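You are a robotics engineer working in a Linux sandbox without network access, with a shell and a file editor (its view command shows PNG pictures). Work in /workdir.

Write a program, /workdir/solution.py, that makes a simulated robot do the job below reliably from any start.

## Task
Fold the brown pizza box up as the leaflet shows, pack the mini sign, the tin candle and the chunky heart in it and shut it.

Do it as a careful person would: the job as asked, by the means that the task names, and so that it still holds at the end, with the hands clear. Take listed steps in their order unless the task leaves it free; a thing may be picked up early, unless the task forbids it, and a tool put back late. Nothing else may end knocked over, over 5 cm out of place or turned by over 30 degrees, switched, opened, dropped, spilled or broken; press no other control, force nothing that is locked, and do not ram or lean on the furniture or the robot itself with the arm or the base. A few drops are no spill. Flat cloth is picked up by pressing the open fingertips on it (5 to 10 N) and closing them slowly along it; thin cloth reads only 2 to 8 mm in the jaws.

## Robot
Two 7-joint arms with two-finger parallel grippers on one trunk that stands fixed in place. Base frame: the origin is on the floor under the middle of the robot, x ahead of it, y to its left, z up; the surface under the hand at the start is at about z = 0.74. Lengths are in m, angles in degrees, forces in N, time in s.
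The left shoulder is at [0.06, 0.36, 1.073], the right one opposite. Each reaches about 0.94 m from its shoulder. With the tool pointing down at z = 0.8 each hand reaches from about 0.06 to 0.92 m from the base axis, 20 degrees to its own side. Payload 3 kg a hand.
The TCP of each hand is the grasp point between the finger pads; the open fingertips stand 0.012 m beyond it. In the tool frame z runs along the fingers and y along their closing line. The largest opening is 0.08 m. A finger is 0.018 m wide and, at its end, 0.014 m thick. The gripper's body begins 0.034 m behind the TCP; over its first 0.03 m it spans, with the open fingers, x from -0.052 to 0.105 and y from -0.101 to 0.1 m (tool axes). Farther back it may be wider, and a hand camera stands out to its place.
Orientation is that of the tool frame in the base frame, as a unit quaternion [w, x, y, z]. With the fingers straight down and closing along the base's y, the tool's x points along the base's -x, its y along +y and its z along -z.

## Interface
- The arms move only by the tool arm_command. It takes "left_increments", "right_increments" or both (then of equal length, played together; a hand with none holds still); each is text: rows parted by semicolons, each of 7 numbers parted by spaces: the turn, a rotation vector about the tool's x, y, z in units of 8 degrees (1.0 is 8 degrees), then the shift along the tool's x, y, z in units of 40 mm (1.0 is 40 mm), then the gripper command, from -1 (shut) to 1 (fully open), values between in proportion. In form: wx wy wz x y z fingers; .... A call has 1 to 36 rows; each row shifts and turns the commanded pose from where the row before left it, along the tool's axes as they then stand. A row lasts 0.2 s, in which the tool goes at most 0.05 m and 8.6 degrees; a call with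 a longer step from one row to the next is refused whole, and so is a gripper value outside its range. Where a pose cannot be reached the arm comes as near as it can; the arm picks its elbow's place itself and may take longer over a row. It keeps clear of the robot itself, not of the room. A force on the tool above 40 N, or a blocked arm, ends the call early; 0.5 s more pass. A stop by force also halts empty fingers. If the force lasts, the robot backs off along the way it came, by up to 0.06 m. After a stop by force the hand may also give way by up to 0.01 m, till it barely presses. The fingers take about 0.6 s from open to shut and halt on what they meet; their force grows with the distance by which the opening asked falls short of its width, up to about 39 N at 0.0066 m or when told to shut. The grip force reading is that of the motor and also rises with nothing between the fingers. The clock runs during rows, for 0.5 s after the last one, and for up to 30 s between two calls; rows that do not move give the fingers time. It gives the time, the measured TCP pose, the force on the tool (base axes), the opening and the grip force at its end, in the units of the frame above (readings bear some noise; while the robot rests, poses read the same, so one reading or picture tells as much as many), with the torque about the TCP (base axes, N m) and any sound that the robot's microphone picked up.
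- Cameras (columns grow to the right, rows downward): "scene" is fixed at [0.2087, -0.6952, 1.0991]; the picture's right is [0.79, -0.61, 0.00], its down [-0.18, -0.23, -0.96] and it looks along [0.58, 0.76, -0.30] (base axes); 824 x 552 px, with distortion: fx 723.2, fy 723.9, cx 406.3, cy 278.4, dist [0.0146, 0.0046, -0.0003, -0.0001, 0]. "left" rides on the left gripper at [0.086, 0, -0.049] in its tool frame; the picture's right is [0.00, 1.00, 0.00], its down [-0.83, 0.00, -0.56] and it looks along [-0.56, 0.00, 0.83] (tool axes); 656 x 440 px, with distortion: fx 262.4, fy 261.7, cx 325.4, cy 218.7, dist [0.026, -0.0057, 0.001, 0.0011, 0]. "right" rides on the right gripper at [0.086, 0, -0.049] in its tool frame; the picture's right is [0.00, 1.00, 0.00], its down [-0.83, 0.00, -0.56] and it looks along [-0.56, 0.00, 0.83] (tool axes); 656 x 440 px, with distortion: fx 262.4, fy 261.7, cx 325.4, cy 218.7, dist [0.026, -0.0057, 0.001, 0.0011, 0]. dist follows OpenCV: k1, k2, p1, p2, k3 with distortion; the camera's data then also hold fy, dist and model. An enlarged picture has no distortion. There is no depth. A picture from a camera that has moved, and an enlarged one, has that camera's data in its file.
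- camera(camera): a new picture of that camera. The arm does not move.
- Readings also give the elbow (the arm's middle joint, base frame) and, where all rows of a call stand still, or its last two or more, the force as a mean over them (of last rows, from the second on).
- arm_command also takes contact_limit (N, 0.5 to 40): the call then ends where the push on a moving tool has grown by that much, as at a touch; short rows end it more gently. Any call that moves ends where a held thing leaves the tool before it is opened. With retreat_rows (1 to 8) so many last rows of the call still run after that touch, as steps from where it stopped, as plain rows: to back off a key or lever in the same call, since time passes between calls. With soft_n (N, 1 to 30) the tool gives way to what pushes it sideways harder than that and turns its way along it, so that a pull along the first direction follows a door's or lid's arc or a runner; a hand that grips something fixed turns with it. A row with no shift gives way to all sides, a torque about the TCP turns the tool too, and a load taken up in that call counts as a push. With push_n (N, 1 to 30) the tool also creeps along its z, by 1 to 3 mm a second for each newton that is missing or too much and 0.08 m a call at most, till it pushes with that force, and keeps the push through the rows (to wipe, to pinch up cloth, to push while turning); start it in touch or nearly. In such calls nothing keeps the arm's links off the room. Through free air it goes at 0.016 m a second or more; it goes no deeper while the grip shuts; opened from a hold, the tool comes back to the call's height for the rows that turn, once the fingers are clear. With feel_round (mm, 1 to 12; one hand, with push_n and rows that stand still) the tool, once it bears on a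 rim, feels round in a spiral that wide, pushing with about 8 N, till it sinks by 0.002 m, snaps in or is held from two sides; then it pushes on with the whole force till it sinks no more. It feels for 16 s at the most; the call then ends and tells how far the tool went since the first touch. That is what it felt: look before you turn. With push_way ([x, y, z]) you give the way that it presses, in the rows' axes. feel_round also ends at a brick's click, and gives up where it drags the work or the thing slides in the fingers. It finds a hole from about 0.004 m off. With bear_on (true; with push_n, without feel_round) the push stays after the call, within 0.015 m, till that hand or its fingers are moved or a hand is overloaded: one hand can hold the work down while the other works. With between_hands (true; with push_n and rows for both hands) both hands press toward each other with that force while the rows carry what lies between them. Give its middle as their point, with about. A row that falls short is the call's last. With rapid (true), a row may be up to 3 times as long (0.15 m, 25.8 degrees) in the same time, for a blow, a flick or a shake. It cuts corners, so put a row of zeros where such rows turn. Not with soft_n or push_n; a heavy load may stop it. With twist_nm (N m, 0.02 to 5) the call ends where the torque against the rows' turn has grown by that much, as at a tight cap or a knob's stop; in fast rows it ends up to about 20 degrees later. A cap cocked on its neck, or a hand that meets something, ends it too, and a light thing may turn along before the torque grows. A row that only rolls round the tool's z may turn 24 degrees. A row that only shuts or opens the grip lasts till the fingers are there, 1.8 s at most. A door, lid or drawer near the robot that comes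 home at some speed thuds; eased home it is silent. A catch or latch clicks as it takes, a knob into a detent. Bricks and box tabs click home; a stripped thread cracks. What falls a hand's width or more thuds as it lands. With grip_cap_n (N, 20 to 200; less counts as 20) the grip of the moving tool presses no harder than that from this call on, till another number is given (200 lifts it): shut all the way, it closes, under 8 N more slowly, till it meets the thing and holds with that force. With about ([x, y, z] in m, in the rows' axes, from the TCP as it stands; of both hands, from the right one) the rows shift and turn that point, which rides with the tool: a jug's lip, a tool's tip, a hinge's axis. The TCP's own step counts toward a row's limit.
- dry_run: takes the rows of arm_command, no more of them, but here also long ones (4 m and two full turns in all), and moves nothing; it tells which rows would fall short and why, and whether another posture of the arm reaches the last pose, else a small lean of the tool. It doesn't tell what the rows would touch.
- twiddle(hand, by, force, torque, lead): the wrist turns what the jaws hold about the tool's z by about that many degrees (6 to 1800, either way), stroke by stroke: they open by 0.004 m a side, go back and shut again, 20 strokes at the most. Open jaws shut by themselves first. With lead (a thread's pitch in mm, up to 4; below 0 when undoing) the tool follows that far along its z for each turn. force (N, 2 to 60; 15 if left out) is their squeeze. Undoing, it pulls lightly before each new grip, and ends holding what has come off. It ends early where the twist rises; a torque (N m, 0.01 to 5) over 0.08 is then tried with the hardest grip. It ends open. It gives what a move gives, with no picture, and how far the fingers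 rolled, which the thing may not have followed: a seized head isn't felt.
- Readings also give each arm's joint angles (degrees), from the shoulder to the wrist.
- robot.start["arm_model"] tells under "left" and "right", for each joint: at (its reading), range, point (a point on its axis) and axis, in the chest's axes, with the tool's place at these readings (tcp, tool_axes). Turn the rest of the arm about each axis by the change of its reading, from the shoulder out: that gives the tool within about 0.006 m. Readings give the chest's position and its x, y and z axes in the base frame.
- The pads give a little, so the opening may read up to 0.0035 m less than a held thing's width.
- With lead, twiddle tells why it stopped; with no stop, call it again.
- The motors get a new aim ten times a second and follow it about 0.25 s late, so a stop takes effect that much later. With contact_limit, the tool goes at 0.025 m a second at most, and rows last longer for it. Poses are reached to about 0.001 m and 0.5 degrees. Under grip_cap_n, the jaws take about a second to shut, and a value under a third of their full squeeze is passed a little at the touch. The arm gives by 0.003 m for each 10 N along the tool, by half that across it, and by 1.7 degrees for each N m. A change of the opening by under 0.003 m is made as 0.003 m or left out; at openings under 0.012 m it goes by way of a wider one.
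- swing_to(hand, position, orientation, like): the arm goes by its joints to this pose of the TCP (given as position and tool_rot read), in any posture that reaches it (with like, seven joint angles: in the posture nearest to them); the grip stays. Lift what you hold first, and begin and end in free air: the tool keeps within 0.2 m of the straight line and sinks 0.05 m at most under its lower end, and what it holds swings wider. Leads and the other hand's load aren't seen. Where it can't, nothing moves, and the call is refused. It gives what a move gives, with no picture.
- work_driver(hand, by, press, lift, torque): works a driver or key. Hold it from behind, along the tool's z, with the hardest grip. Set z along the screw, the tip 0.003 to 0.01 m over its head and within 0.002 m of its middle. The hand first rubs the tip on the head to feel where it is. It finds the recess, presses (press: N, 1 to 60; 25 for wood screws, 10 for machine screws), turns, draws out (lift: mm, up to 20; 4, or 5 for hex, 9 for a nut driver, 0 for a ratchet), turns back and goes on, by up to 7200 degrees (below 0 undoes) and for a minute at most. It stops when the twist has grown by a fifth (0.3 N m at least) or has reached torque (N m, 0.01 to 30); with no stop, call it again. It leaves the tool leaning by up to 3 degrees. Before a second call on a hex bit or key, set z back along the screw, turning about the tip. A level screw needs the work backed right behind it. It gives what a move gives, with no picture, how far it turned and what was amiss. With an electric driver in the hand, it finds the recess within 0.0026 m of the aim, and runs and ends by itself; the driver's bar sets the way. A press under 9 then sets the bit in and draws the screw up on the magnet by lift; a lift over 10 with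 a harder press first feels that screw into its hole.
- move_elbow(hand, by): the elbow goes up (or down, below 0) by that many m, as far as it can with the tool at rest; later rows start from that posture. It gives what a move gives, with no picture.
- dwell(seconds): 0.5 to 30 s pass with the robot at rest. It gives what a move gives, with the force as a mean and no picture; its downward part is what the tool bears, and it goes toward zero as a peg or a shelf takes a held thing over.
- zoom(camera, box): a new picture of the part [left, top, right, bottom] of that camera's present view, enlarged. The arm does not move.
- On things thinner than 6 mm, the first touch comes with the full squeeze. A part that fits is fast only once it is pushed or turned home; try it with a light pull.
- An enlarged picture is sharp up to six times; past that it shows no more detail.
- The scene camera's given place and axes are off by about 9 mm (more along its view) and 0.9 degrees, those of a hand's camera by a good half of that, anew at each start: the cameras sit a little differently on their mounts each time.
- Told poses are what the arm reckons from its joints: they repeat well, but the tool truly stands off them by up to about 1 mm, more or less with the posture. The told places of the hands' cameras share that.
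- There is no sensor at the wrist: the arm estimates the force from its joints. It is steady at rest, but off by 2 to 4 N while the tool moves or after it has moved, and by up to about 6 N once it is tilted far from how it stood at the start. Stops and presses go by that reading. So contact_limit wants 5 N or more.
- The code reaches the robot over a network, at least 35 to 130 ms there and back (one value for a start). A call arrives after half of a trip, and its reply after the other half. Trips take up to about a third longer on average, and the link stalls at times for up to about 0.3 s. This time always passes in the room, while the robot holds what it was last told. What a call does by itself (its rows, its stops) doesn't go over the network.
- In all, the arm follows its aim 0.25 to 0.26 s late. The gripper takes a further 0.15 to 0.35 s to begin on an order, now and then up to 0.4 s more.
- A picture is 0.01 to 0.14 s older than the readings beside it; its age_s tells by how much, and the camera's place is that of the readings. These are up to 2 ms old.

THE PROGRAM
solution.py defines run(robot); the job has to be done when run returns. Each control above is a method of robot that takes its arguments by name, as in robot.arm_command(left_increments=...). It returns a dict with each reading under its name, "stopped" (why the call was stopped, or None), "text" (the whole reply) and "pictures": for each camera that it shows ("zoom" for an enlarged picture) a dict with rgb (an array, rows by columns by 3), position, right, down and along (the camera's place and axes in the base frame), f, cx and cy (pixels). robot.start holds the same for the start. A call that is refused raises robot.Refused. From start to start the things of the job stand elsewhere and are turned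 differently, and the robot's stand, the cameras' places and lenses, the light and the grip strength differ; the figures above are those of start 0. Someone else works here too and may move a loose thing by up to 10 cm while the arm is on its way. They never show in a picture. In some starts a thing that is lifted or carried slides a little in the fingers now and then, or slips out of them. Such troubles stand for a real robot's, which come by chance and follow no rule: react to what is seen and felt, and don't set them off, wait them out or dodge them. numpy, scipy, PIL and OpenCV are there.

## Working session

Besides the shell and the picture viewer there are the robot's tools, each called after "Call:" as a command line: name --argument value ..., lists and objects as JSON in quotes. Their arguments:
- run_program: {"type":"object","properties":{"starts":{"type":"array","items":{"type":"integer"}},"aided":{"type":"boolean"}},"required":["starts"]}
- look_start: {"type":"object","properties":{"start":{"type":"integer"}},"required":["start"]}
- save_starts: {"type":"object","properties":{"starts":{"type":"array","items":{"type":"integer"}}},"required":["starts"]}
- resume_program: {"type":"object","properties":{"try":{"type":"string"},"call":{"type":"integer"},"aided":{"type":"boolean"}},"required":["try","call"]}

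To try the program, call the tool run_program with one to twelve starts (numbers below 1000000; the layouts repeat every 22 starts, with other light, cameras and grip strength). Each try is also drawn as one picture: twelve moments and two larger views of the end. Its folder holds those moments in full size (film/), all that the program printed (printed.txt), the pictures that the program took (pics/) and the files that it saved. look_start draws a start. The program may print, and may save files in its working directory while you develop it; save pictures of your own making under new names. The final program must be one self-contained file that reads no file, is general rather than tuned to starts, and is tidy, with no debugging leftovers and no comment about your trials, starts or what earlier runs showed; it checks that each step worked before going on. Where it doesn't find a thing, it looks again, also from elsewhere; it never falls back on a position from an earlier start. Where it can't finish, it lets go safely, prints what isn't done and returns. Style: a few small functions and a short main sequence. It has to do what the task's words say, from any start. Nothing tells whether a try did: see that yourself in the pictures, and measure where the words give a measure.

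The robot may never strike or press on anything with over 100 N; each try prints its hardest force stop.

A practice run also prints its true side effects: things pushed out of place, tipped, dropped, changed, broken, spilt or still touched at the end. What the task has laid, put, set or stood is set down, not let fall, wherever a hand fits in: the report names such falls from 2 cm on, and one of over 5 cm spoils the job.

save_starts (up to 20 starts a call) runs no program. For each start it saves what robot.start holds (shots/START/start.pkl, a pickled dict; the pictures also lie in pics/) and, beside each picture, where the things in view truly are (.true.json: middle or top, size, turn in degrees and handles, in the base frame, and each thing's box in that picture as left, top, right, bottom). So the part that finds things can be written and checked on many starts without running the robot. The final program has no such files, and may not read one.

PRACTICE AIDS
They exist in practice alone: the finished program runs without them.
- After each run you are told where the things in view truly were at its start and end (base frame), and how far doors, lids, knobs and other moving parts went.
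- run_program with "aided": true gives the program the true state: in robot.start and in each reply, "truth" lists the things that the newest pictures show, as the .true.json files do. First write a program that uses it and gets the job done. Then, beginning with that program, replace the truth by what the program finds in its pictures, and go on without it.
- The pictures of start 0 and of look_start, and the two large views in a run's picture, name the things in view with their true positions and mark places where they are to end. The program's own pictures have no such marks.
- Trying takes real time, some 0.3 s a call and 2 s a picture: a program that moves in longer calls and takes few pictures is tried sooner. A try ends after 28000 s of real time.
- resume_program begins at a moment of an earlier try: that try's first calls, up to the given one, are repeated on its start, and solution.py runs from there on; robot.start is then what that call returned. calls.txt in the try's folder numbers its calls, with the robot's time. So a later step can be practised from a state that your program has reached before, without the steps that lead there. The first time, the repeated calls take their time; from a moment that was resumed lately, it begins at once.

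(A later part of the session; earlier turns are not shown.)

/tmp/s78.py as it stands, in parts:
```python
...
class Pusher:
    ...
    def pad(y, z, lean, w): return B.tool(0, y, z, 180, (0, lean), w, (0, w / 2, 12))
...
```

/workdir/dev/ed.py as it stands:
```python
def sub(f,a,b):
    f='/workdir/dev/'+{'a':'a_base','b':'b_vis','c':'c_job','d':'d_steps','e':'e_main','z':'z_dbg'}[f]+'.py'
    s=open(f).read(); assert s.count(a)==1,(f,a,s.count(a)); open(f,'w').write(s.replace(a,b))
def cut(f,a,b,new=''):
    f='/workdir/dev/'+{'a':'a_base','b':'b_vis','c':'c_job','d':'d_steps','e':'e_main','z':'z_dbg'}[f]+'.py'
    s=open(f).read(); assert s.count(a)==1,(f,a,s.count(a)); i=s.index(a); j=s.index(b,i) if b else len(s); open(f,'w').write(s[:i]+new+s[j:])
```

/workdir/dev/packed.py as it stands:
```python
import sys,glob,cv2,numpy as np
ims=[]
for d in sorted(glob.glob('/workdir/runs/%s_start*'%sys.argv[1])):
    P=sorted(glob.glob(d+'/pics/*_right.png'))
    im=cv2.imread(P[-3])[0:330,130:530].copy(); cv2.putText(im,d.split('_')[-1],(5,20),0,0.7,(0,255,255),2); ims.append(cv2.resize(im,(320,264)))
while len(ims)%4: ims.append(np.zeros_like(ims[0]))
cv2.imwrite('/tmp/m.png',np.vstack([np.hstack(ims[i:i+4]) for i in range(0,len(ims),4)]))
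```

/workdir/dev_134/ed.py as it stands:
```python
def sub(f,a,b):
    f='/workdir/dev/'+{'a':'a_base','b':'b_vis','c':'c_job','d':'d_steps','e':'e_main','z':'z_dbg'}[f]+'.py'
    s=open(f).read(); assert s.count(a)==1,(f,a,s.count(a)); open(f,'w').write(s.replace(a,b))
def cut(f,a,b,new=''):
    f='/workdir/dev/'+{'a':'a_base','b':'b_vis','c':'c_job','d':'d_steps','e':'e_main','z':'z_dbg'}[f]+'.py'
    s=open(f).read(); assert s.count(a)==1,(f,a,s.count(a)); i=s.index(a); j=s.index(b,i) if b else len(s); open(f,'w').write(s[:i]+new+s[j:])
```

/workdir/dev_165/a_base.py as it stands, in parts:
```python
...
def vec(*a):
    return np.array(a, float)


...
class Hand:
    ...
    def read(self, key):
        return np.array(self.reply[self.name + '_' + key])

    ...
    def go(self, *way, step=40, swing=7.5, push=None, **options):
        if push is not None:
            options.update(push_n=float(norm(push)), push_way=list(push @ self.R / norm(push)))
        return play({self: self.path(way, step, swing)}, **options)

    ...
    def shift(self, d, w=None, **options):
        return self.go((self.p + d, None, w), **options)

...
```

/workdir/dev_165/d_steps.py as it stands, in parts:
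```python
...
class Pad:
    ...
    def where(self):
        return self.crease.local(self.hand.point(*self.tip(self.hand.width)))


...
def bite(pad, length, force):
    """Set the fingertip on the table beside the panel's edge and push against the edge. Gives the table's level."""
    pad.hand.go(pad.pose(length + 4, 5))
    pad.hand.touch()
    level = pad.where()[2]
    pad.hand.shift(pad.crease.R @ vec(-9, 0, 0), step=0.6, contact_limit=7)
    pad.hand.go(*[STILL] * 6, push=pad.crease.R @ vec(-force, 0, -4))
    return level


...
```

```bash
cd /workdir && for d in runs/180_start*; do echo "$d: $(cat $d/printed.txt | tr '\n' '|')"; done; python3 dev/packed.py 180; for s in 5003 5009 5012; do echo; echo == $s; awk '{printf "%s:%.1f%s ", $1, $2-p, substr($4,1,1); if ($4=="camera" && q=="camera") printf "\n"} {p=$2; q=$4}' runs/180_start$s/calls.txt | sed 's/a / /g; s/[0-9]*:0\.[0-9]c//g' | awk '{out=$1; for(i=2;i<=NF;i++){split($i,a,":"); out=out " " a[2]}; print out}'; done
```

```text
runs/180_start5001: 
runs/180_start5002: The mini sign slipped from the fingers; looking for it again.|
runs/180_start5003: 
runs/180_start5004: 
runs/180_start5005: 
runs/180_start5006: 
runs/180_start5007: 
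runs/180_start5008: The chunky heart slipped from the fingers; looking for it again.|
runs/180_start5009: 
runs/180_start5010: 
runs/180_start5011: 
runs/180_start5012: The mini sign slipped from the fingers; looking for it again.|

== 5003
1:1.8
4:3.2
7:4.3 0.3d 3.1 1.4 1.8 2.2 2.0 0.2d 4.0 2.2 3.9 0.8 2.0 1.4 1.3 3.8 4.4 3.6 3.8 2.5 6.6 1.8 1.8 3.8
35:3.6 1.7s 4.4 4.5 4.2 1.6 1.6 3.9
45:3.0 2.9s 2.9s 4.2 2.7 1.5 3.0 0.7 4.2 3.1 1.9 2.1 1.0 0.9 3.0 3.6 1.8 7.8 3.3 1.0 1.4 1.8 3.4
70:3.6 1.1s 3.2 3.0 1.4 5.0 1.0 7.8 2.5 1.0 1.4 1.8 2.6
85:4.7 2.3s 4.3 2.6 1.4 2.8 6.5 1.0 2.5 5.7 1.0 1.2 2.6 2.0
101:4.7 4.0 3.1 1.5 4.3 0.8 3.8 2.9 1.8 3.0 1.7 1.0 3.1 2.9 1.8 4.2 1.0 0.8 3.4 3.2 1.8 7.6 1.0 1.0 1.4 1.8 3.8
130:4.0 4.0 2.9 1.4 4.2 5.4 4.4 5.2 3.1 3.2 1.4 1.4 2.2 2.0 1.6 1.6 1.4 2.0 1.8 2.0 1.8 1.8 3.6 1.8 1.0 3.6
158:4.6 1.8s 2.9 3.0 1.4 4.6 5.8 1.1 2.4 5.8 1.0 1.4 1.2 3.0
174:3.2 4.2 3.8 1.4 3.7 0.8 3.4 3.0 1.9 2.2 1.0 0.9 2.8 3.8 1.8 7.8 2.0 1.0 1.6 1.8 3.8
197:3.7 4.8 2.9 1.4 4.3 1.0 8.1 2.0 1.0 1.6 2.6 3.5
211:3.1 4.0 2.9 1.4 2.7 0.9 3.6 1.1 1.8 2.2 1.0 0.8 3.9 1.6 1.1 2.6 1.0 1.8 1.8 3.0
233:3.9 4.0 3.2 1.4 3.6 0.8 3.8 3.3 1.8 2.2 1.0 0.8 3.9 1.2 1.1 2.2 1.7 1.8 1.8 3.0
255:3.1 4.0 3.4 1.4 2.8 0.8 3.6 1.2 1.8 2.2 1.2 0.8 0.8 3.9 3.6 1.8 2.2 1.2 0.8 0.8 3.9 2.7 1.8 2.2 1.2 0.8 0.8 3.8 1.3 1.4 2.4 1.0 1.8 1.8 3.8
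292:3.2 1.6s 4.1 2.5 1.4 2.8 1.0 7.8 2.0 2.4 1.8 1.6 1.8 3.3
308:4.0 4.0 2.0 1.5 3.8 2.0 6.4 2.8 2.0 1.6 2.0 1.2 3.8
323:4.3 3.0 4.5 1.4 3.7 1.6 7.8 5.0 1.2 1.0 1.4 4.0
337:4.8 2.7s 2.4s 4.0 2.0 0.8 7.2 2.2 2.2 1.6 1.0 2.1
351:4.3 0.3d 3.4 1.8 1.8 2.2 2.1 5.4 2.9 2.5 0.8 1.8 1.4 1.3 3.8
370:4.1 0.5d 3.2 2.5 1.6 2.2 2.0 0.2d 6.0 3.0 4.0 0.8 2.0 1.4 1.3 4.1
390:4.2 0.6d 2.2 2.0 1.2 2.2 2.0 5.6 2.8 3.0 0.8 2.0 1.4 1.3 3.1
409:4.9 1.4s 0.3d 3.1 1.8 1.2 2.2 2.2 7.4 2.8 4.2 0.9 1.8 1.3 1.4 3.9
429:5.0 2.9s 2.3s 1.7s 6.0 3.0 7.8 4.8 1.2 1.4 1.2 1.4 2.4
444:4.6 3.1s 1.0s 3.6 2.2 3.0 2.2 1.6 2.2 2.2 1.4 1.0 1.4 3.9
460:2.5 0.9

== 5009
1:1.5
4:3.2
7:4.3 1.0d 2.1 1.4 1.1 2.1 2.0 0.1d 2.9 2.2 3.0 0.7 2.0 1.3 1.3 2.5 3.9 3.7 4.4 3.1 5.8 1.7 1.8 3.7
35:3.6 1.4s 1.7s 3.7 5.1 5.0 1.5 1.6 3.5
46:3.5 3.0s 2.5s 4.2 3.8 1.4 3.3 0.7 3.5 2.9 1.7 2.2 1.1 1.5 0.8 2.7 3.5 1.8 2.1 0.9 0.8 3.8 3.5 1.8 7.7 2.4 1.0 1.3 1.8 3.3
78:4.2 1.0s 3.1 3.0 1.4 4.8 1.0 7.7 2.5 1.0 1.3 1.8 2.5
93:4.5 1.7s 4.1 2.5 1.3 3.1 5.7 1.7 2.4 5.7 1.0 1.1 1.8 2.7
109:4.4 4.5 2.2 1.4 4.9 0.7 2.9 2.6 1.7 3.0 0.9 1.5 2.5 3.1 1.7 4.2 1.7 0.7 2.4 3.7 1.7 7.5 1.0 0.9 1.4 0.7 4.5
138:4.6 3.9 3.0 1.3 4.3 5.4 4.3 5.1 3.6 1.3 1.4 2.1 2.5 2.6 1.5 3.7 1.3 2.2 1.7 1.8 1.7 1.7 1.8 1.7 1.8 1.7 3.3 1.8 0.9 3.6
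170:3.7 1.7s 3.1 3.5 1.4 3.5 5.9 1.1 3.1 5.8 0.9 1.3 1.2 2.3
186:2.9 4.4 3.0 1.3 3.1 0.7 3.7 2.1 1.7 2.2 1.1 0.7 0.8 2.7 3.8 1.7 2.1 1.0 0.7 3.7 3.5 1.7 7.8 1.9 1.0 1.5 1.8 2.9
216:3.1 4.1 2.8 1.4 3.6 0.9 8.4 1.9 1.0 1.5 1.8 3.3
230:3.8 4.9 2.8 1.4 2.9 0.7 3.4 2.8 1.7 2.1 1.0 1.5 3.7 3.1 1.7 7.8 1.9 2.3 1.1 2.3 1.8 3.7
254:3.8 4.5 1.9 1.4 3.9 2.0 6.3 2.0 1.9 1.5 2.4 1.1 3.8
269:4.0 3.5 5.1 1.4 2.7 1.6 7.7 5.7 1.1 1.0 2.1 3.7
283:5.1 3.0s 3.9s 3.8 2.1 0.8 6.9 2.0 1.9 1.5 1.0 2.5
297:5.0 0.2d 2.9 2.9 1.8 2.1 1.9 0.1d 5.9 3.0 3.3 0.8 1.9 1.4 1.2 4.9
317:4.4 0.2d 3.0 2.4 1.4 2.2 1.9 6.3 2.7 4.1 0.8 1.9 1.4 1.2 3.8
336:4.3 1.1d 2.1 1.7 1.6 2.2 1.9 4.7 2.7 3.5 0.7 1.8 1.3 1.3 3.1
355:4.4 0.3d 4.5 1.5 1.2 2.2 1.9 7.8 0.9 2.7 3.6 0.8 1.7 1.3 1.3 3.8
375:4.3 2.0s 2.2s 1.6s 6.0 2.9 7.8 3.9 1.2 1.3 1.2 1.3 2.3
390:4.5 3.0s 1.0s 3.5 2.1 3.1 2.2 1.5 2.1 2.2 1.3 1.0 2.1 3.9
406:2.4 1.0

== 5012
1:1.2
4:3.3
7:4.1 0.4d 2.0 1.4 1.8 2.2 2.2 0.1d 2.6 2.2 1.9 0.9 2.0 1.3 1.3 2.3 0.3d 2.3 1.4 1.8 2.2 2.2 0.2d 2.2 2.2 4.1 0.8 1.9 1.4 1.3 2.1 4.4 4.2 4.0 2.2 6.4 1.8 1.8 3.8
52:3.0 1.5s 4.4 4.0 3.6 1.6 1.6 3.9
62:3.0 3.0s 2.9s 4.0 2.9 1.4 3.1 0.8 3.7 3.1 1.8 2.2 1.2 0.8 0.8 3.6 3.5 2.0 2.1 1.1 0.8 3.5 3.6 1.8 7.9 3.3 1.0 1.4 1.8 3.4
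94:4.3 1.1s 3.2 2.5 1.4 4.1 1.0 7.8 3.3 1.0 1.4 1.8 3.4
109:4.0 1.6s 4.2 2.8 1.4 3.0 5.8 1.7 2.4 5.8 1.0 1.2 1.8 2.8
125:4.0 3.8 2.3 1.4 4.2 0.7 2.6 3.0 1.9 2.9 1.0 0.8 3.4 3.1 1.8 4.2 1.1 1.5 3.1 2.5 1.8 8.4 0.9 1.0 1.4 1.9 3.8
154:3.8 3.8 2.4 1.4 4.2 5.4 4.4 5.2 3.6 1.4 1.0 1.4 2.2 2.8 1.6 2.4 1.4 2.0 1.8 1.8 1.8 1.8 1.8 1.8 1.8 2.2 1.8 1.0 3.6
185:3.7 1.8s 3.9 2.6 1.4 4.2 5.4 4.4 5.2 3.6 1.4 1.5 2.2 2.8 1.6 1.3 1.4 2.0 1.8 1.8 2.9 1.8 1.0 3.6
211:3.8 2.4s 3.1 2.7 1.4 3.6 6.0 1.7 2.4 5.8 1.0 1.4 1.3 2.4
227:3.8 5.2 3.2 1.4 3.0 0.9 3.4 2.5 1.8 2.3 1.1 0.9 3.3 3.6 1.7 7.9 2.7 1.0 1.6 1.8 3.2
250:3.7 4.3 3.0 1.4 3.7 1.0 8.3 2.1 1.0 1.6 1.8 3.3
264:3.2 4.2 3.0 1.5 2.9 0.8 3.8 3.3 1.8 2.2 1.1 0.8 3.6 3.6 1.8 7.8 2.2 2.4 1.7 1.6 1.8 3.7
288:3.5 4.8 2.2 1.4 3.7 3.0 6.4 2.0 2.0 1.6 2.2 1.2 3.8
303:3.7 3.1 4.5 1.4 2.8 1.6 7.8 5.0 1.2 1.0 1.4 3.9
317:5.0 3.0s 4.0s 4.0 2.0 0.8 7.2 2.0 2.0 1.6 1.0 1.8
331:4.5 0.5d 2.0 1.4 1.9 2.2 2.2 1.6 1.0 1.2 3.4
345:3.3
348:3.6
351:4.7 0.3d 2.0 2.4 1.8 2.2 2.4 6.0 2.7 3.2 0.8 1.8 1.4 1.3 3.9
370:4.2 0.4d 3.6 2.6 1.7 2.2 2.0 0.1d 6.2 3.0 4.3 0.8 2.0 1.4 1.2 4.4
390:4.3 0.6d 2.2 3.0 1.3 2.9 2.0 5.6 2.8 3.9 0.9 2.0 1.4 1.3 3.1
409:4.1 0.3d 1.8 1.6 1.7 2.2 2.2 6.0 2.8 4.3 0.8 2.0 1.4 1.3 4.1
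428:4.2 2.9s 1.8s 1.7s 6.0 3.0 7.8 4.0 1.2 1.4 1.2 1.4 2.4
443:4.5 3.2s 1.0s 3.0 2.1 3.0 2.3 1.6 2.2 2.2 1.4 1.0 1.4 4.0
459:2.5 1.0
```

View /tmp/m.png

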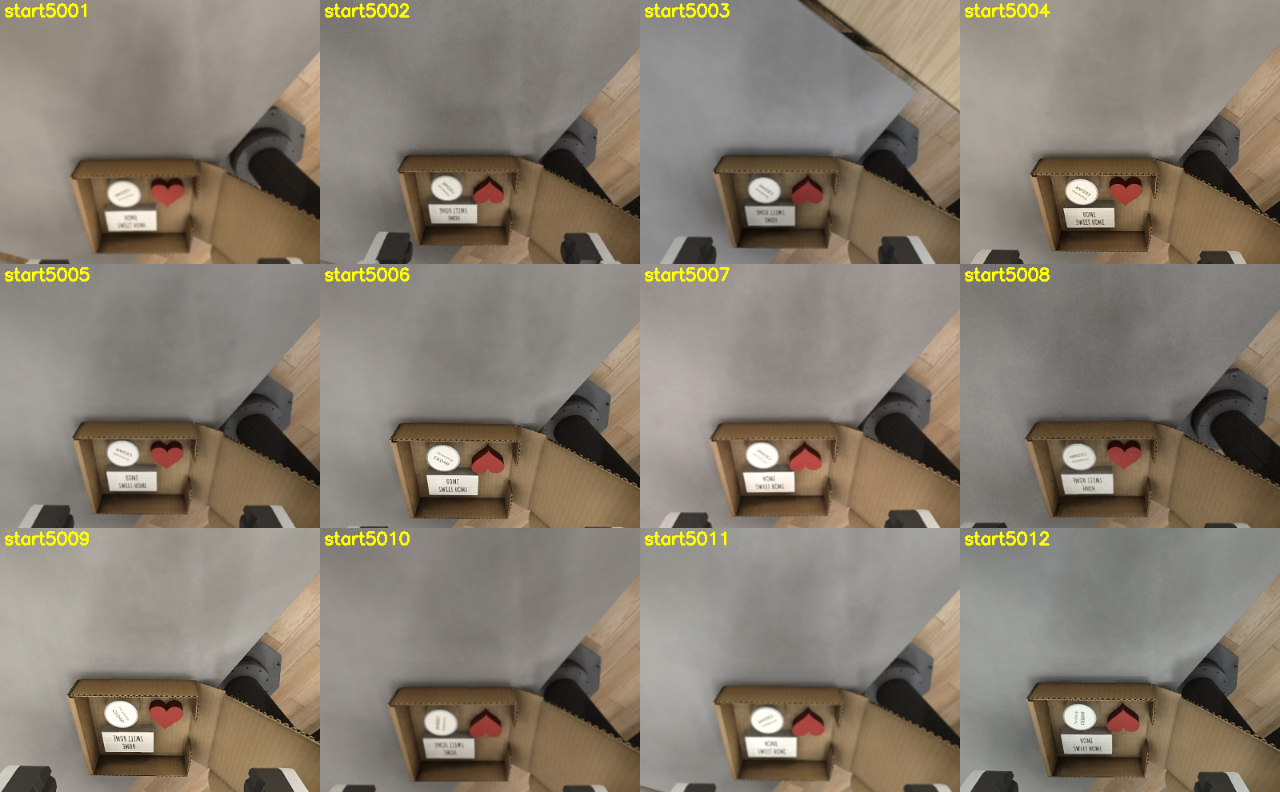

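```bash
cd /workdir && cat > solution.py <<'EOF'
def run(robot):
    print(robot.start['stopped'], [l for l in robot.start['text'].splitlines() if 'stop' in l or 'force' in l or 'position' in l or 'rot' in l or 'joint a' in l or 'elbow' in l or 'pressing' in l])
EOF
```

```text
(no output)
```

Call:
resume_program --try "180_start5003" --call 224

```text
start 5003: the program ran to its end; ended at 537 s after 0 calls; force stops 0; side effects: shipper lid is still touched; picture: runs/181_start5003/film.png
truly, at the start (base frame, m): brown pizza box middle [0.656, 0.148, 0.741], turned -168.0 degrees; mini sign middle [0.626, -0.231, 0.751], turned 38.0 degrees; brown pizza box inside top [0.657, 0.146, 0.743], turned -168.0 degrees; tin candle middle [0.899, -0.216, 0.756], turned -74.0 degrees; chunky heart middle [0.753, 0.411, 0.75], turned 79.0 degrees; brown pizza box right lid wing middle [0.606, -0.097, 0.741], turned to 0.0 degrees (shut 90.0, open 0.0); brown pizza box lid flap middle [0.726, -0.177, 0.741], turned to 0.0 degrees (shut 90.0, open 0.0); brown pizza box lid middle [0.704, -0.073, 0.741], turned to -0.0 degrees (shut 90.0, open 0.0); brown pizza box right front ear middle [0.524, 0.24, 0.741], turned to 0.0 degrees (shut 90.0, open 0.0); brown pizza box right back ear middle [0.573, 0.012, 0.741], turned to 0.0 degrees (shut 90.0, open 0.0); brown pizza box wall top middle [0.626, 0.288, 0.742], turned to -0.0 degrees (shut 90.0, open 0.0); brown pizza box inner wall middle [0.621, 0.314, 0.742], turned to 0.0 degrees (shut 90.0, open 0.0); brown pizza box front wall middle [0.632, 0.261, 0.741], turned to 0.0 degrees (shut 90.0, open 0.0); brown pizza box right side middle [0.548, 0.125, 0.741], turned to 0.0 degrees (shut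 90.0, open 0.0); brown pizza box back wall middle [0.681, 0.035, 0.742], turned to 0.0 degrees (shut 90.0, open 0.0); brown pizza box left lid wing middle [0.803, -0.055, 0.741], turned to 0.0 degrees (shut 90.0, open 0.0)
truly, at the end (base frame, m): brown pizza box middle [0.545, 0.128, 0.742], turned -180.0 degrees; mini sign middle [0.754, -0.256, 0.751], turned 18.0 degrees; brown pizza box inside top [0.545, 0.126, 0.743], turned -180.0 degrees; tin candle middle [0.899, -0.216, 0.756], turned -74.0 degrees; chunky heart middle [0.753, 0.411, 0.75], turned 79.0 degrees; brown pizza box lid flap middle [0.545, -0.204, 0.744], turned to 7.4 degrees (shut 90.0, open 0.0); brown pizza box lid middle [0.545, -0.098, 0.741], turned to 0.2 degrees (shut 90.0, open 0.0); brown pizza box back wall middle [0.545, 0.012, 0.741], turned to -0.1 degrees (shut 90.0, open 0.0); brown pizza box right back ear middle [0.485, 0.038, 0.766], turned to 86.5 degrees (shut 90.0, open 0.0); brown pizza box left back ear middle [0.605, 0.038, 0.766], turned to 86.4 degrees (shut 90.0, open 0.0); brown pizza box right lid wing middle [0.451, -0.101, 0.756], turned to 49.7 degrees (shut 90.0, open 0.0); brown pizza box left lid wing middle [0.638, -0.101, 0.757], turned to 54.5 degrees (shut 90.0, open 0.0); brown pizza box right side middle [0.458, 0.128, 0.766], turned to 89.1 degrees (shut 90.0, open 0.0); brown pizza box left side middle [0.632, 0.128, 0.766], turned to 89.1 degrees (shut 90.0, open 0.0); tea towel middle [0.608, -0.457, 0.757], its own corners [[0.734, -0.455, 0.742], [0.639, -0.447, 0.741], [0.485, -0.525, 0.741], [0.557, -0.415, 0.755]], 19% lying open; brown pizza box inner wall middle [0.545, 0.213, 0.766], turned to 92.1 degrees (shut 90.0, open 0.0)
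truly, parts that move: brown pizza box right lid wing turns from 90 (shut) to 0 (open) degrees: 0 at the start, 0 to 96.1 on the way, 49.7 at the end; brown pizza box lid flap turns from 90 (shut) to 0 (open) degrees: 0 at the start, 0 to 27.8 on the way, 7.4 at the end; brown pizza box lid turns from 90 (shut) to 0 (open) degrees: -0 at the start, -0.4 to 0.2 on the way, 0.2 at the end; brown pizza box right front ear turns from 90 (shut) to 0 (open) degrees: 0 at the start, -74 to 99.2 on the way, 89.6 at the end; brown pizza box right back ear turns from 90 (shut) to 0 (open) degrees: 0 at the start, -73.9 to 86.8 on the way, 86.5 at the end; brown pizza box wall top turns from 90 (shut) to 0 (open) degrees: -0 at the start, -0 to 88.7 on the way, 87 at the end; brown pizza box inner wall turns from 90 (shut) to 0 (open) degrees: 0 at the start, 0 to 119.9 on the way, 92.1 at the end; brown pizza box front wall turns from 90 (shut) to 0 (open) degrees: 0 at the start, 0 to 91.8 on the way, 89.4 at the end
stopped in row 5 (right hand): the force on the tool changed by as much as was asked; the commanded pose now lies on the row's line, as far along as the tool got ['left_position: [0.5433, -0.0469, 0.7562]', 'left_tool_rot: [0.124, 0.647, 0.744, -0.108]', 'left_wrist_force: [-0.3, 3.0, 27.0]', 'left_still pressing with: 28', 'left_finger_force: 0.0', 'left_joint angles: [-14.8, 64.1, 51.1, 109.1, -69.1, 28.6, -6.4]', 'left_elbow: [0.3731, 0.377, 1.164]', 'right_position: [0.568, -0.2366, 0.7518]', 'right_tool_rot: [0.0, -0.707, 0.707, -0.002]', 'right_wrist_force: [-1.8, -0.4, 2.8]', 'right_finger_force: 0.1', 'right_joint angles: [-40.0, 49.1, 48.5, 124.4, -66.0, 38.4, -33.3]', 'right_elbow: [0.3102, -0.4888, 1.238]', 'chest position: [-0.0004, 0.0001, 1.073]', "stopped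 in row 5 (right hand): the force on the tool changed by as much as was asked; the commanded pose now lies on the row's line, as far along as the tool got"]
```

Call:
resume_program --try "180_start5003" --call 225

```text
start 5003: the program ran to its end; ended at 538 s after 0 calls; force stops 1, the hardest at 40 N; side effects: shipper lid is still touched; shipper flap is still touched; picture: runs/182_start5003/film.png
truly, at the start (base frame, m): brown pizza box middle [0.656, 0.148, 0.741], turned -168.0 degrees; mini sign middle [0.626, -0.231, 0.751], turned 38.0 degrees; brown pizza box inside top [0.657, 0.146, 0.743], turned -168.0 degrees; tin candle middle [0.899, -0.216, 0.756], turned -74.0 degrees; chunky heart middle [0.753, 0.411, 0.75], turned 79.0 degrees; brown pizza box right lid wing middle [0.606, -0.097, 0.741], turned to 0.0 degrees (shut 90.0, open 0.0); brown pizza box lid flap middle [0.726, -0.177, 0.741], turned to 0.0 degrees (shut 90.0, open 0.0); brown pizza box lid middle [0.704, -0.073, 0.741], turned to -0.0 degrees (shut 90.0, open 0.0); brown pizza box right front ear middle [0.524, 0.24, 0.741], turned to 0.0 degrees (shut 90.0, open 0.0); brown pizza box right back ear middle [0.573, 0.012, 0.741], turned to 0.0 degrees (shut 90.0, open 0.0); brown pizza box wall top middle [0.626, 0.288, 0.742], turned to -0.0 degrees (shut 90.0, open 0.0); brown pizza box inner wall middle [0.621, 0.314, 0.742], turned to 0.0 degrees (shut 90.0, open 0.0); brown pizza box front wall middle [0.632, 0.261, 0.741], turned to 0.0 degrees (shut 90.0, open 0.0); brown pizza box right side middle [0.548, 0.125, 0.741], turned to 0.0 degrees (shut 90.0, open 0.0); brown pizza box back wall middle [0.681, 0.035, 0.742], turned to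 0.0 degrees (shut 90.0, open 0.0); brown pizza box left lid wing middle [0.803, -0.055, 0.741], turned to 0.0 degrees (shut 90.0, open 0.0)
truly, at the end (base frame, m): brown pizza box middle [0.544, 0.129, 0.742], turned -180.0 degrees; mini sign middle [0.754, -0.256, 0.751], turned 18.0 degrees; tin candle middle [0.899, -0.216, 0.756], turned -74.0 degrees; brown pizza box lid flap middle [0.545, -0.203, 0.744], turned to 7.3 degrees (shut 90.0, open 0.0); brown pizza box lid middle [0.545, -0.098, 0.741], turned to 0.0 degrees (shut 90.0, open 0.0); brown pizza box back wall middle [0.545, 0.013, 0.742], turned to -0.1 degrees (shut 90.0, open 0.0); brown pizza box right back ear middle [0.485, 0.039, 0.766], turned to 86.5 degrees (shut 90.0, open 0.0); brown pizza box left back ear middle [0.604, 0.039, 0.766], turned to 86.4 degrees (shut 90.0, open 0.0); brown pizza box right lid wing middle [0.451, -0.101, 0.756], turned to 49.7 degrees (shut 90.0, open 0.0); brown pizza box left lid wing middle [0.637, -0.101, 0.757], turned to 54.5 degrees (shut 90.0, open 0.0); brown pizza box right side middle [0.458, 0.128, 0.766], turned to 89.1 degrees (shut 90.0, open 0.0); tea towel middle [0.608, -0.457, 0.757], its own corners [[0.734, -0.455, 0.742], [0.639, -0.447, 0.741], [0.485, -0.525, 0.741], [0.557, -0.415, 0.755]], 19% lying open; brown pizza box inner wall middle [0.544, 0.213, 0.766], turned to 92.1 degrees (shut 90.0, open 0.0); brown pizza box wall top middle [0.544, 0.217, 0.79], turned to 87.0 degrees (shut 90.0, open 0.0); brown pizza box front wall middle [0.544, 0.22, 0.766], turned to 89.4 degrees (shut 90.0, open 0.0); box leaflet middle [0.942, 0.151, 0.873], turned -92.0 degrees
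truly, parts that move: brown pizza box right lid wing turns from 90 (shut) to 0 (open) degrees: 0 at the start, 0 to 49.7 on the way, 49.7 at the end; brown pizza box lid flap turns from 90 (shut) to 0 (open) degrees: 0 at the start, 0 to 7.4 on the way, 7.3 at the end; brown pizza box lid turns from 90 (shut) to 0 (open) degrees: -0 at the start, -0 to 0.2 on the way, 0 at the end; brown pizza box right front ear turns from 90 (shut) to 0 (open) degrees: 0 at the start, 0 to 0 on the way, 0 at the end; brown pizza box right back ear turns from 90 (shut) to 0 (open) degrees: 0 at the start, 0 to 86.5 on the way, 86.5 at the end; brown pizza box wall top turns from 90 (shut) to 0 (open) degrees: -0 at the start, -0 to 87 on the way, 87 at the end; brown pizza box inner wall turns from 90 (shut) to 0 (open) degrees: 0 at the start, 0 to 92.1 on the way, 92.1 at the end; brown pizza box front wall turns from 90 (shut) to 0 (open) degrees: 0 at the start, 0 to 89.4 on the way, 89.4 at the end
stopped in row 3 (right hand): the force on the tool passed its limit at 40 N (the readings are from after the stop); the commanded pose is now the measured one ['left_position: [0.5433, -0.0467, 0.7568]', 'left_tool_rot: [0.123, 0.647, 0.745, -0.108]', 'left_wrist_force: [-1.0, -0.8, 4.2]', 'left_mean force: [-0.17, 2.95, 26.93]', 'left_finger_force: 0.0', 'left_joint angles: [-14.9, 63.9, 51.1, 109.2, -68.9, 28.6, -6.4]', 'left_elbow: [0.3729, 0.3771, 1.1649]', 'right_position: [0.5678, -0.2336, 0.7518]', 'right_tool_rot: [0.0, 0.708, -0.707, 0.003]', 'right_wrist_force: [-2.6, 0.8, 3.1]', 'right_mean force: [-2.19, -2.8, 4.75]', 'right_finger_force: 0.5', 'right_joint angles: [-39.6, 49.1, 48.5, 124.4, -65.9, 38.5, -33.0]', 'right_elbow: [0.3111, -0.488, 1.238]', 'chest position: [0.0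, 0.0, 1.073]', 'stops so far: 1, the hardest at 40 N', 'stopped in row 3 (right hand): the force on the tool passed its limit at 40 N (the readings are from after the stop); the commanded pose is now the measured one']
```

```bash
cd /workdir && sh dev/build && cmp solution.py dev/final_165.py && echo restored
```

```text
restored
```

```bash
cd /workdir && cat > /tmp/e1.py <<'EOF'
exec(open('/workdir/dev/ed.py').read())
sub('d', """    level = pad.where()[2]
    pad.hand.shift(pad.crease.R @ vec(-9, 0, 0), step=0.6, contact_limit=7)
""", """    level, beyond = pad.where()[2], pad.hand.p + pad.crease.R @ vec(-9, 0, 0)
    # Feel for the edge twice: a touch read too early would leave a gap, across which the push would strike it.
    for _ in range(2):
        pad.hand.go((beyond, None, None), step=0.6, contact_limit=7)
""")
EOF
python3 /tmp/e1.py; grep -n "hand.shift(d, step=4)" dev/[a-e]_*.py; grep -n "tries_left in range(4" dev/[a-e]_*.py; cat dev/build; cat dev/z_dbg.py; cat dev/sm.py
```

```text
dev/c_job.py:254:    hand.shift(d, step=4)
dev/e_main.py:60:    for tries_left in range(4, -1, -1):
#!/bin/sh
# build            -> final solution;  build dbg -> with logging;  build res TRY CALL <<code -> resume helper
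cd /workdir/dev
cat a_base.py b_vis.py c_job.py d_steps.py e_main.py > ../solution.py
[ -n "$1" ] && cat z_dbg.py >> ../solution.py
if [ "$1" = res ]; then
python3 - "$2" "$3" >> ../solution.py <<'P'
import sys,base64
print("STATE = pickle.loads(__import__('base64').b64decode(%r))" % base64.b64encode(open('/workdir/runs/%s/state_%s.pkl'%(sys.argv[1],sys.argv[2]),'rb').read()))
print("def run(robot):\n    job = restore(robot, STATE); D['n'] = %s; D['echo'] = 1\n    try: go(job)\n    except (Unfinished, Stopped) as e: print('Not done', e)" % sys.argv[2])
P
cat >> ../solution.py
fi
[ "$1" = add ] && cat >> ../solution.py
python3 -c "exec(open('/workdir/solution.py').read())"


# ---- development only
import pickle, time
np.set_printoptions(precision=1, suppress=True, linewidth=200)
NAMES = {'left side': 'far side', 'right side': 'near side', 'left front ear': 'far front ear', 'right front ear': 'near front ear', 'left back ear': 'far back ear',
         'right back ear': 'near back ear', 'left lid wing': 'far wing', 'right lid wing': 'near wing', 'lid flap': 'flap'}
D = {'n': 0, 'T': {}, 'job': None, 't': 0}
def short(n): return 'FW' if n == 'front wall' else ''.join(w[0] for w in n.split()) if ' ' in n else n
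def true_pose(T):
    A, B = [], []
    for n, a in (('', (0, 0)), (' right side', (-86.6, 0)), (' left side', (86.6, 0)), (' front wall', (0, 91.5)), (' back wall', (0, -91.5))):
        t = T.get('brown pizza box' + n)
        if t: A.append(a); B.append(t.get('pivot', t['centre'])[:2])
    if len(A) < 2: return None
    A, B = np.array(A), np.array(B) * 1000; a, b = A - A.mean(0), B - B.mean(0)
    yaw = np.degrees(np.arctan2((a[:, 0] * b[:, 1] - a[:, 1] * b[:, 0]).sum(), (a * b).sum()))
    return vec(*(B.mean(0) - turn(0, 0, yaw)[:2, :2] @ A.mean(0)), yaw)
def log(*a):
    print('%d/%ds' % (D['n'], D['t']), *a, file=open('log.txt', 'a'))
    if D.get('echo'): print('%d/%ds' % (D['n'], D['t']), *a)
class Spy:
    def __init__(self, robot): self.r, self.start, self.Refused = robot, robot.start, robot.Refused
    def __getattr__(self, k):
        def call(**kw):
            D['n'] += 1
            r = getattr(self.r, k)(**kw)
            D['t'] = r.get('time', D['t'])
            if k not in ('camera', 'dry_run'):
                import traceback
                where = ' '.join('%s:%d' % (f.name, f.lineno) for f in traceback.extract_stack()[:-1] if f.name not in ('g', 'go', 'play', 'run', 'attempt', '<module>'))[-90:]
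                with open('trace.pkl', 'ab') as f: pickle.dump((D['n'], where, kw, {a: b for a, b in r.items() if a not in ('pictures', 'truth')}), f)
            D['T'].update({t['name']: t for t in r.get('truth') or []} if k == 'camera' else {})
            for l in r['text'].split('\n'):
                if 'heard' in l: log('  ', l)
            if 'held thing' in (r.get('stopped') or ''): log('  ', r['stopped'][:60])
            return r
        return call
def _stopped(self, *a): Exception.__init__(self, *a); D['job'] and log('  STOP', str(a[0])[:150], [h.pose()[0] - h.p for h in D['job'].hands] if 'short' in str(a[0]) else '')
Stopped.__init__ = _stopped
def report(job, tag, expected=()):
    T, b = D['T'], job.box
    A = {NAMES.get(n[16:], n[16:]): t['now'] for n, t in T.items() if 'now' in t}
    tp = true_pose(T)
    log(tag, vec(*b.o[:2], b.yaw), '' if tp is None else 'err %s' % (vec(*b.o[:2], b.yaw) - tp), ' '.join('%s=%.0f(%s)' % (short(c), b.angles[c], '%.0f' % A[c] if c in A else '') for c in expected))
def save(job, tag):
    state = {k: (vars(v) if isinstance(v, (Frame, Table)) else v) for k, v in vars(job).items() if k in ('box', 'table', 'leaflet', 'station', 'stances')}
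    state.update(mounts=[h.mount for h in job.hands], items=[i.frame and vars(i.frame) for i in job.items], packed=len(job.packed), clicks=job.left.clicks + job.right.clicks)
    pickle.dump(state, open('state_%d.pkl' % D['n'], 'wb'))
def restore(robot, s):
    job = Job(Spy(robot))
    def make(cls, d):
        if d is None: return None
        o = cls.__new__(cls); o.__dict__.update(d); return o
    job.box, job.table, job.station, job.leaflet = make(Box, s['box']), make(Table, s['table']), make(Frame, s['station']), s['leaflet']
    job.stances = [x for x in (OVER_BLANK, OVER_TRAY, OVER_STATION) if x == s['stances']][0] if s['stances'] in (OVER_BLANK, OVER_TRAY, OVER_STATION) else OVER_STATION
    for h, m in zip(job.hands, s['mounts']): h.mount[:] = m
    for i, f in zip(job.items, s['items']): i.frame = make(Frame, f)
    job.packed = job.items[:s['packed']]
    if job.box.angles.get('front wall') == 89.3 or s.get('clicks', 0) > 1: job.locked = TRAY; job.box = job.box.bent(TRAY); job.left.clicks = 2
    return job
def wrap(owner, name, after):
    f = owner[name] if isinstance(owner, dict) else getattr(owner, name)
    def g(*a, **k):
        r = f(*a, **k); after(r, *a, **k); return r
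    g.__name__ = name
    owner.__setitem__(name, g) if isinstance(owner, dict) else setattr(owner, name, g)
def item_err(item):
    t = D['T'].get(item.name)
    return '%s %s' % (vec(*item.frame.o[:2], item.frame.yaw), '' if not t else 'err %s' % vec(*(item.frame.o[:2] - vec(*t['centre'][:2]) * 1000), (item.frame.yaw - t['yaw'] + item.period / 2) % item.period - item.period / 2))
def _survey(r, job):
    report(job, 'survey'); log(' table', vec(job.table.near, job.table.right, job.table.left), 'leaflet', job.leaflet[0, :2], job.leaflet[36, :2], [h.mount for h in job.hands])
    log(' ', *[item_err(i) for i in job.items]); save(job, '')
wrap(Job, '__init__', lambda r, job, robot: D.update(job=job))
wrap(Job, 'survey', _survey)
_views = Job.views
def _fresh(self, *a):
    D['T'] = {}; return _views(self, *a)
Job.views = _fresh
wrap(Job, 'look', lambda r, job, expected=(): (report(job, ' look', expected), save(job, '')))
wrap(Job, 'search', lambda r, job, item, views=(): log('  searched', item.name, item_err(item)))
wrap(Item, 'sight', lambda r, item, view, a=0: a or log('  sight', item.name, r, item_err(item)))
wrap(globals(), 'fit_box', lambda r, *a, **k: r or log('  fit failed'))
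wrap(globals(), 'choose_grip', lambda g, job, item, o: log('  grip', item.name, g.hand.name, type(g).__name__[0], 'h %.0f' % g.hand.angles(g.pose(item.frame)[1])[0], g.pitch, g.roll, 'room %.0f' % g.clearance(item.frame, obstacles_to(job, item))))
wrap(Item, 'patch', lambda r, item, views, box: log('  patch', None if r is None else (len(r), box.local(r.mean(0))), 'true', item.name in D['T'] and box.local(vec(*D['T'][item.name]['centre']) * 1000)))
wrap(globals(), 'pick', lambda g, job, item: log('  held %.1f' % g.hand.width))
wrap(globals(), 'lower', lambda r, job, g, f, level: log('  lowered %.1f' % r, vec(*f.o[:2], f.yaw), 'w %.1f' % g.hand.width))
_attempt = attempt
def attempt(job, posture, move, *a):
    log(move.__name__); _attempt(job, posture, move, *a)
_run = run
def _bite(level, pad, length, force): log('   bite', force, 'level %.1f' % level, pad.where(), pad.hand.read('wrist_force') @ pad.crease.R)
wrap(globals(), 'bite', _bite)
_go = Hand.go
def _g(self, *way, **k):
    r = _go(self, *way, **k)
    if len(way) == 36 or len(way) == 8 and 'push' in k: log('   arc', len(way), D['job'].box.local(self.point()), self.read('wrist_force') @ D['job'].box.R)
    return r
Hand.go = _g
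def run(robot): _run(Spy(robot))
SEEN = {}
def peek(tag, hand=None, cams=('scene',)):
    job = D['job']
    T = {t['name']: t for c in cams for t in job.robot.camera(camera=c).get('truth') or []}
    A = {short(NAMES.get(n[16:], n[16:])): t['now'] for n, t in T.items() if 'now' in t}
    tp = true_pose(T)
    log('  ', tag, '|', ' '.join('%s=%.0f' % (k, a) for k, a in A.items() if abs(a - SEEN.get(k, 0)) > 0.9), '|', tp,
        '' if hand is None else '| tip %s F %s w %.1f' % (job.box.local(hand.point()), hand.read('wrist_force') @ job.box.R, hand.width))
    SEEN.update({k: v for k, v in A.items() if abs(v - SEEN.get(k, 0)) > 0.9})
def trace(name='left', cams=('scene',)):
    go = Hand.go
    def g(self, *a, **k):
        r = go(self, *a, **k)
        if self.name in name: peek(self.name[0] + ' ' + ' '.join(k), self, cams)
        return r
    Hand.go = g
_view_init = View.__init__
def _vi(self, picture, mount):
    _view_init(self, picture, mount); self.raw = {**picture, 'rgb': cv2.imencode('.png', picture['rgb'])[1]}
View.__init__ = _vi
_measure = Job.measure
def _m(self, views, box, creases):
    if not hasattr(views[0], 'saved'):
        views[0].saved = True
        pickle.dump(dict(views=[(v.raw, v.mount.copy()) for v in views], box=vars(self.box.moved(box)), creases=dict(creases), table=vars(self.table), truth=D['T']), open('look_%d.pkl' % D['n'], 'wb'))
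    return _measure(self, views, box, creases)
Job.measure = _m
import sys,glob,re,os
# compact summary of runs: sequence of moves, stops, grips, odd looks
for run in sys.argv[1:]:
  for d in sorted(glob.glob('/workdir/runs/%s_start*'%run)):
    out=[]; last=lastlook=''
    for l in open(d+'/log.txt'):
        n,rest=l.strip().split(' ',1); n=n.split('/')[0]; r=rest.strip()
        if re.fullmatch(r'\w+',r): out.append(''.join(w[0] for w in r.split('_'))+'@'+n if r!=last else 'AGAIN:'+r+'@'+n); last=r
        elif 'STOP' in r: out.append('['+n+' '+re.sub(r'stopped in |the |force on tool|; commanded.*|\(readings.*|\[array.*','',re.sub('the ','',r))[5:70]+']')
        elif r.startswith('grip'): out.append('{%s %s'%(n,' '.join(r.split()[2:]).replace('room ','r')) +'}')
        elif r.startswith('heard') and 'click' not in r: out.append('<%s %s>'%(n,r[7:40]))
        elif r.startswith('lowered'): out.append('low'+r.split()[1])
        elif r.startswith('bite'): out.append('b')
        elif 'fit failed' in r: out.append('FITFAIL@'+n)
        elif r.startswith('sight') and 'False' in r: out.append('NOSIGHT@'+n)
        elif r.startswith('searched') and int(n)>8: out.append('search@'+n)
        elif r.startswith('look'):
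            m=re.search(r'err \[(.*?)\]',r)
            if m and max(abs(float(x)) for x in m[1].split())>2.6: out.append('ERR@%s[%s]'%(n,m[1]))
            for k,a,b in re.findall(r'(\w+)=(-?\d+)\((-?\d+)\)',r):
                if abs(int(a)-int(b))>16: out.append('ANG@%s:%s=%s(%s)'%(n,k,a,b))
            lastlook=r
    print(os.path.basename(d),' '.join(out).replace('b b','bb').replace('b b','bb'),'| END',lastlook.split(']')[-1], open(d+'/printed.txt').read().strip()[-200:] if os.path.exists(d+'/printed.txt') else '')
```

```bash
cd /workdir && cat > /tmp/e2.py <<'EOF'
exec(open('/workdir/dev/ed.py').read())
sub('c', "    hand.shift(d, step=4)\n", "    hand.shift(d, step=4, contact_limit=20)\n")
sub('e', "for tries_left in range(4, -1, -1):", "for tries_left in range(6, -1, -1):")
EOF
python3 /tmp/e2.py; sh dev/build && diff solution.py dev/final_165.py; sh dev/build dbg
```

```text
838c838
<     hand.shift(d, step=4, contact_limit=20)
---
>     hand.shift(d, step=4)
1084,1087c1084,1085
<     level, beyond = pad.where()[2], pad.hand.p + pad.crease.R @ vec(-9, 0, 0)
<     # Feel for the edge twice: a touch read too early would leave a gap, across which the push would strike it.
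<     for _ in range(2):
<         pad.hand.go((beyond, None, None), step=0.6, contact_limit=7)
---
>     level = pad.where()[2]
>     pad.hand.shift(pad.crease.R @ vec(-9, 0, 0), step=0.6, contact_limit=7)
1417c1415
<     for tries_left in range(6, -1, -1):
---
>     for tries_left in range(4, -1, -1):
```

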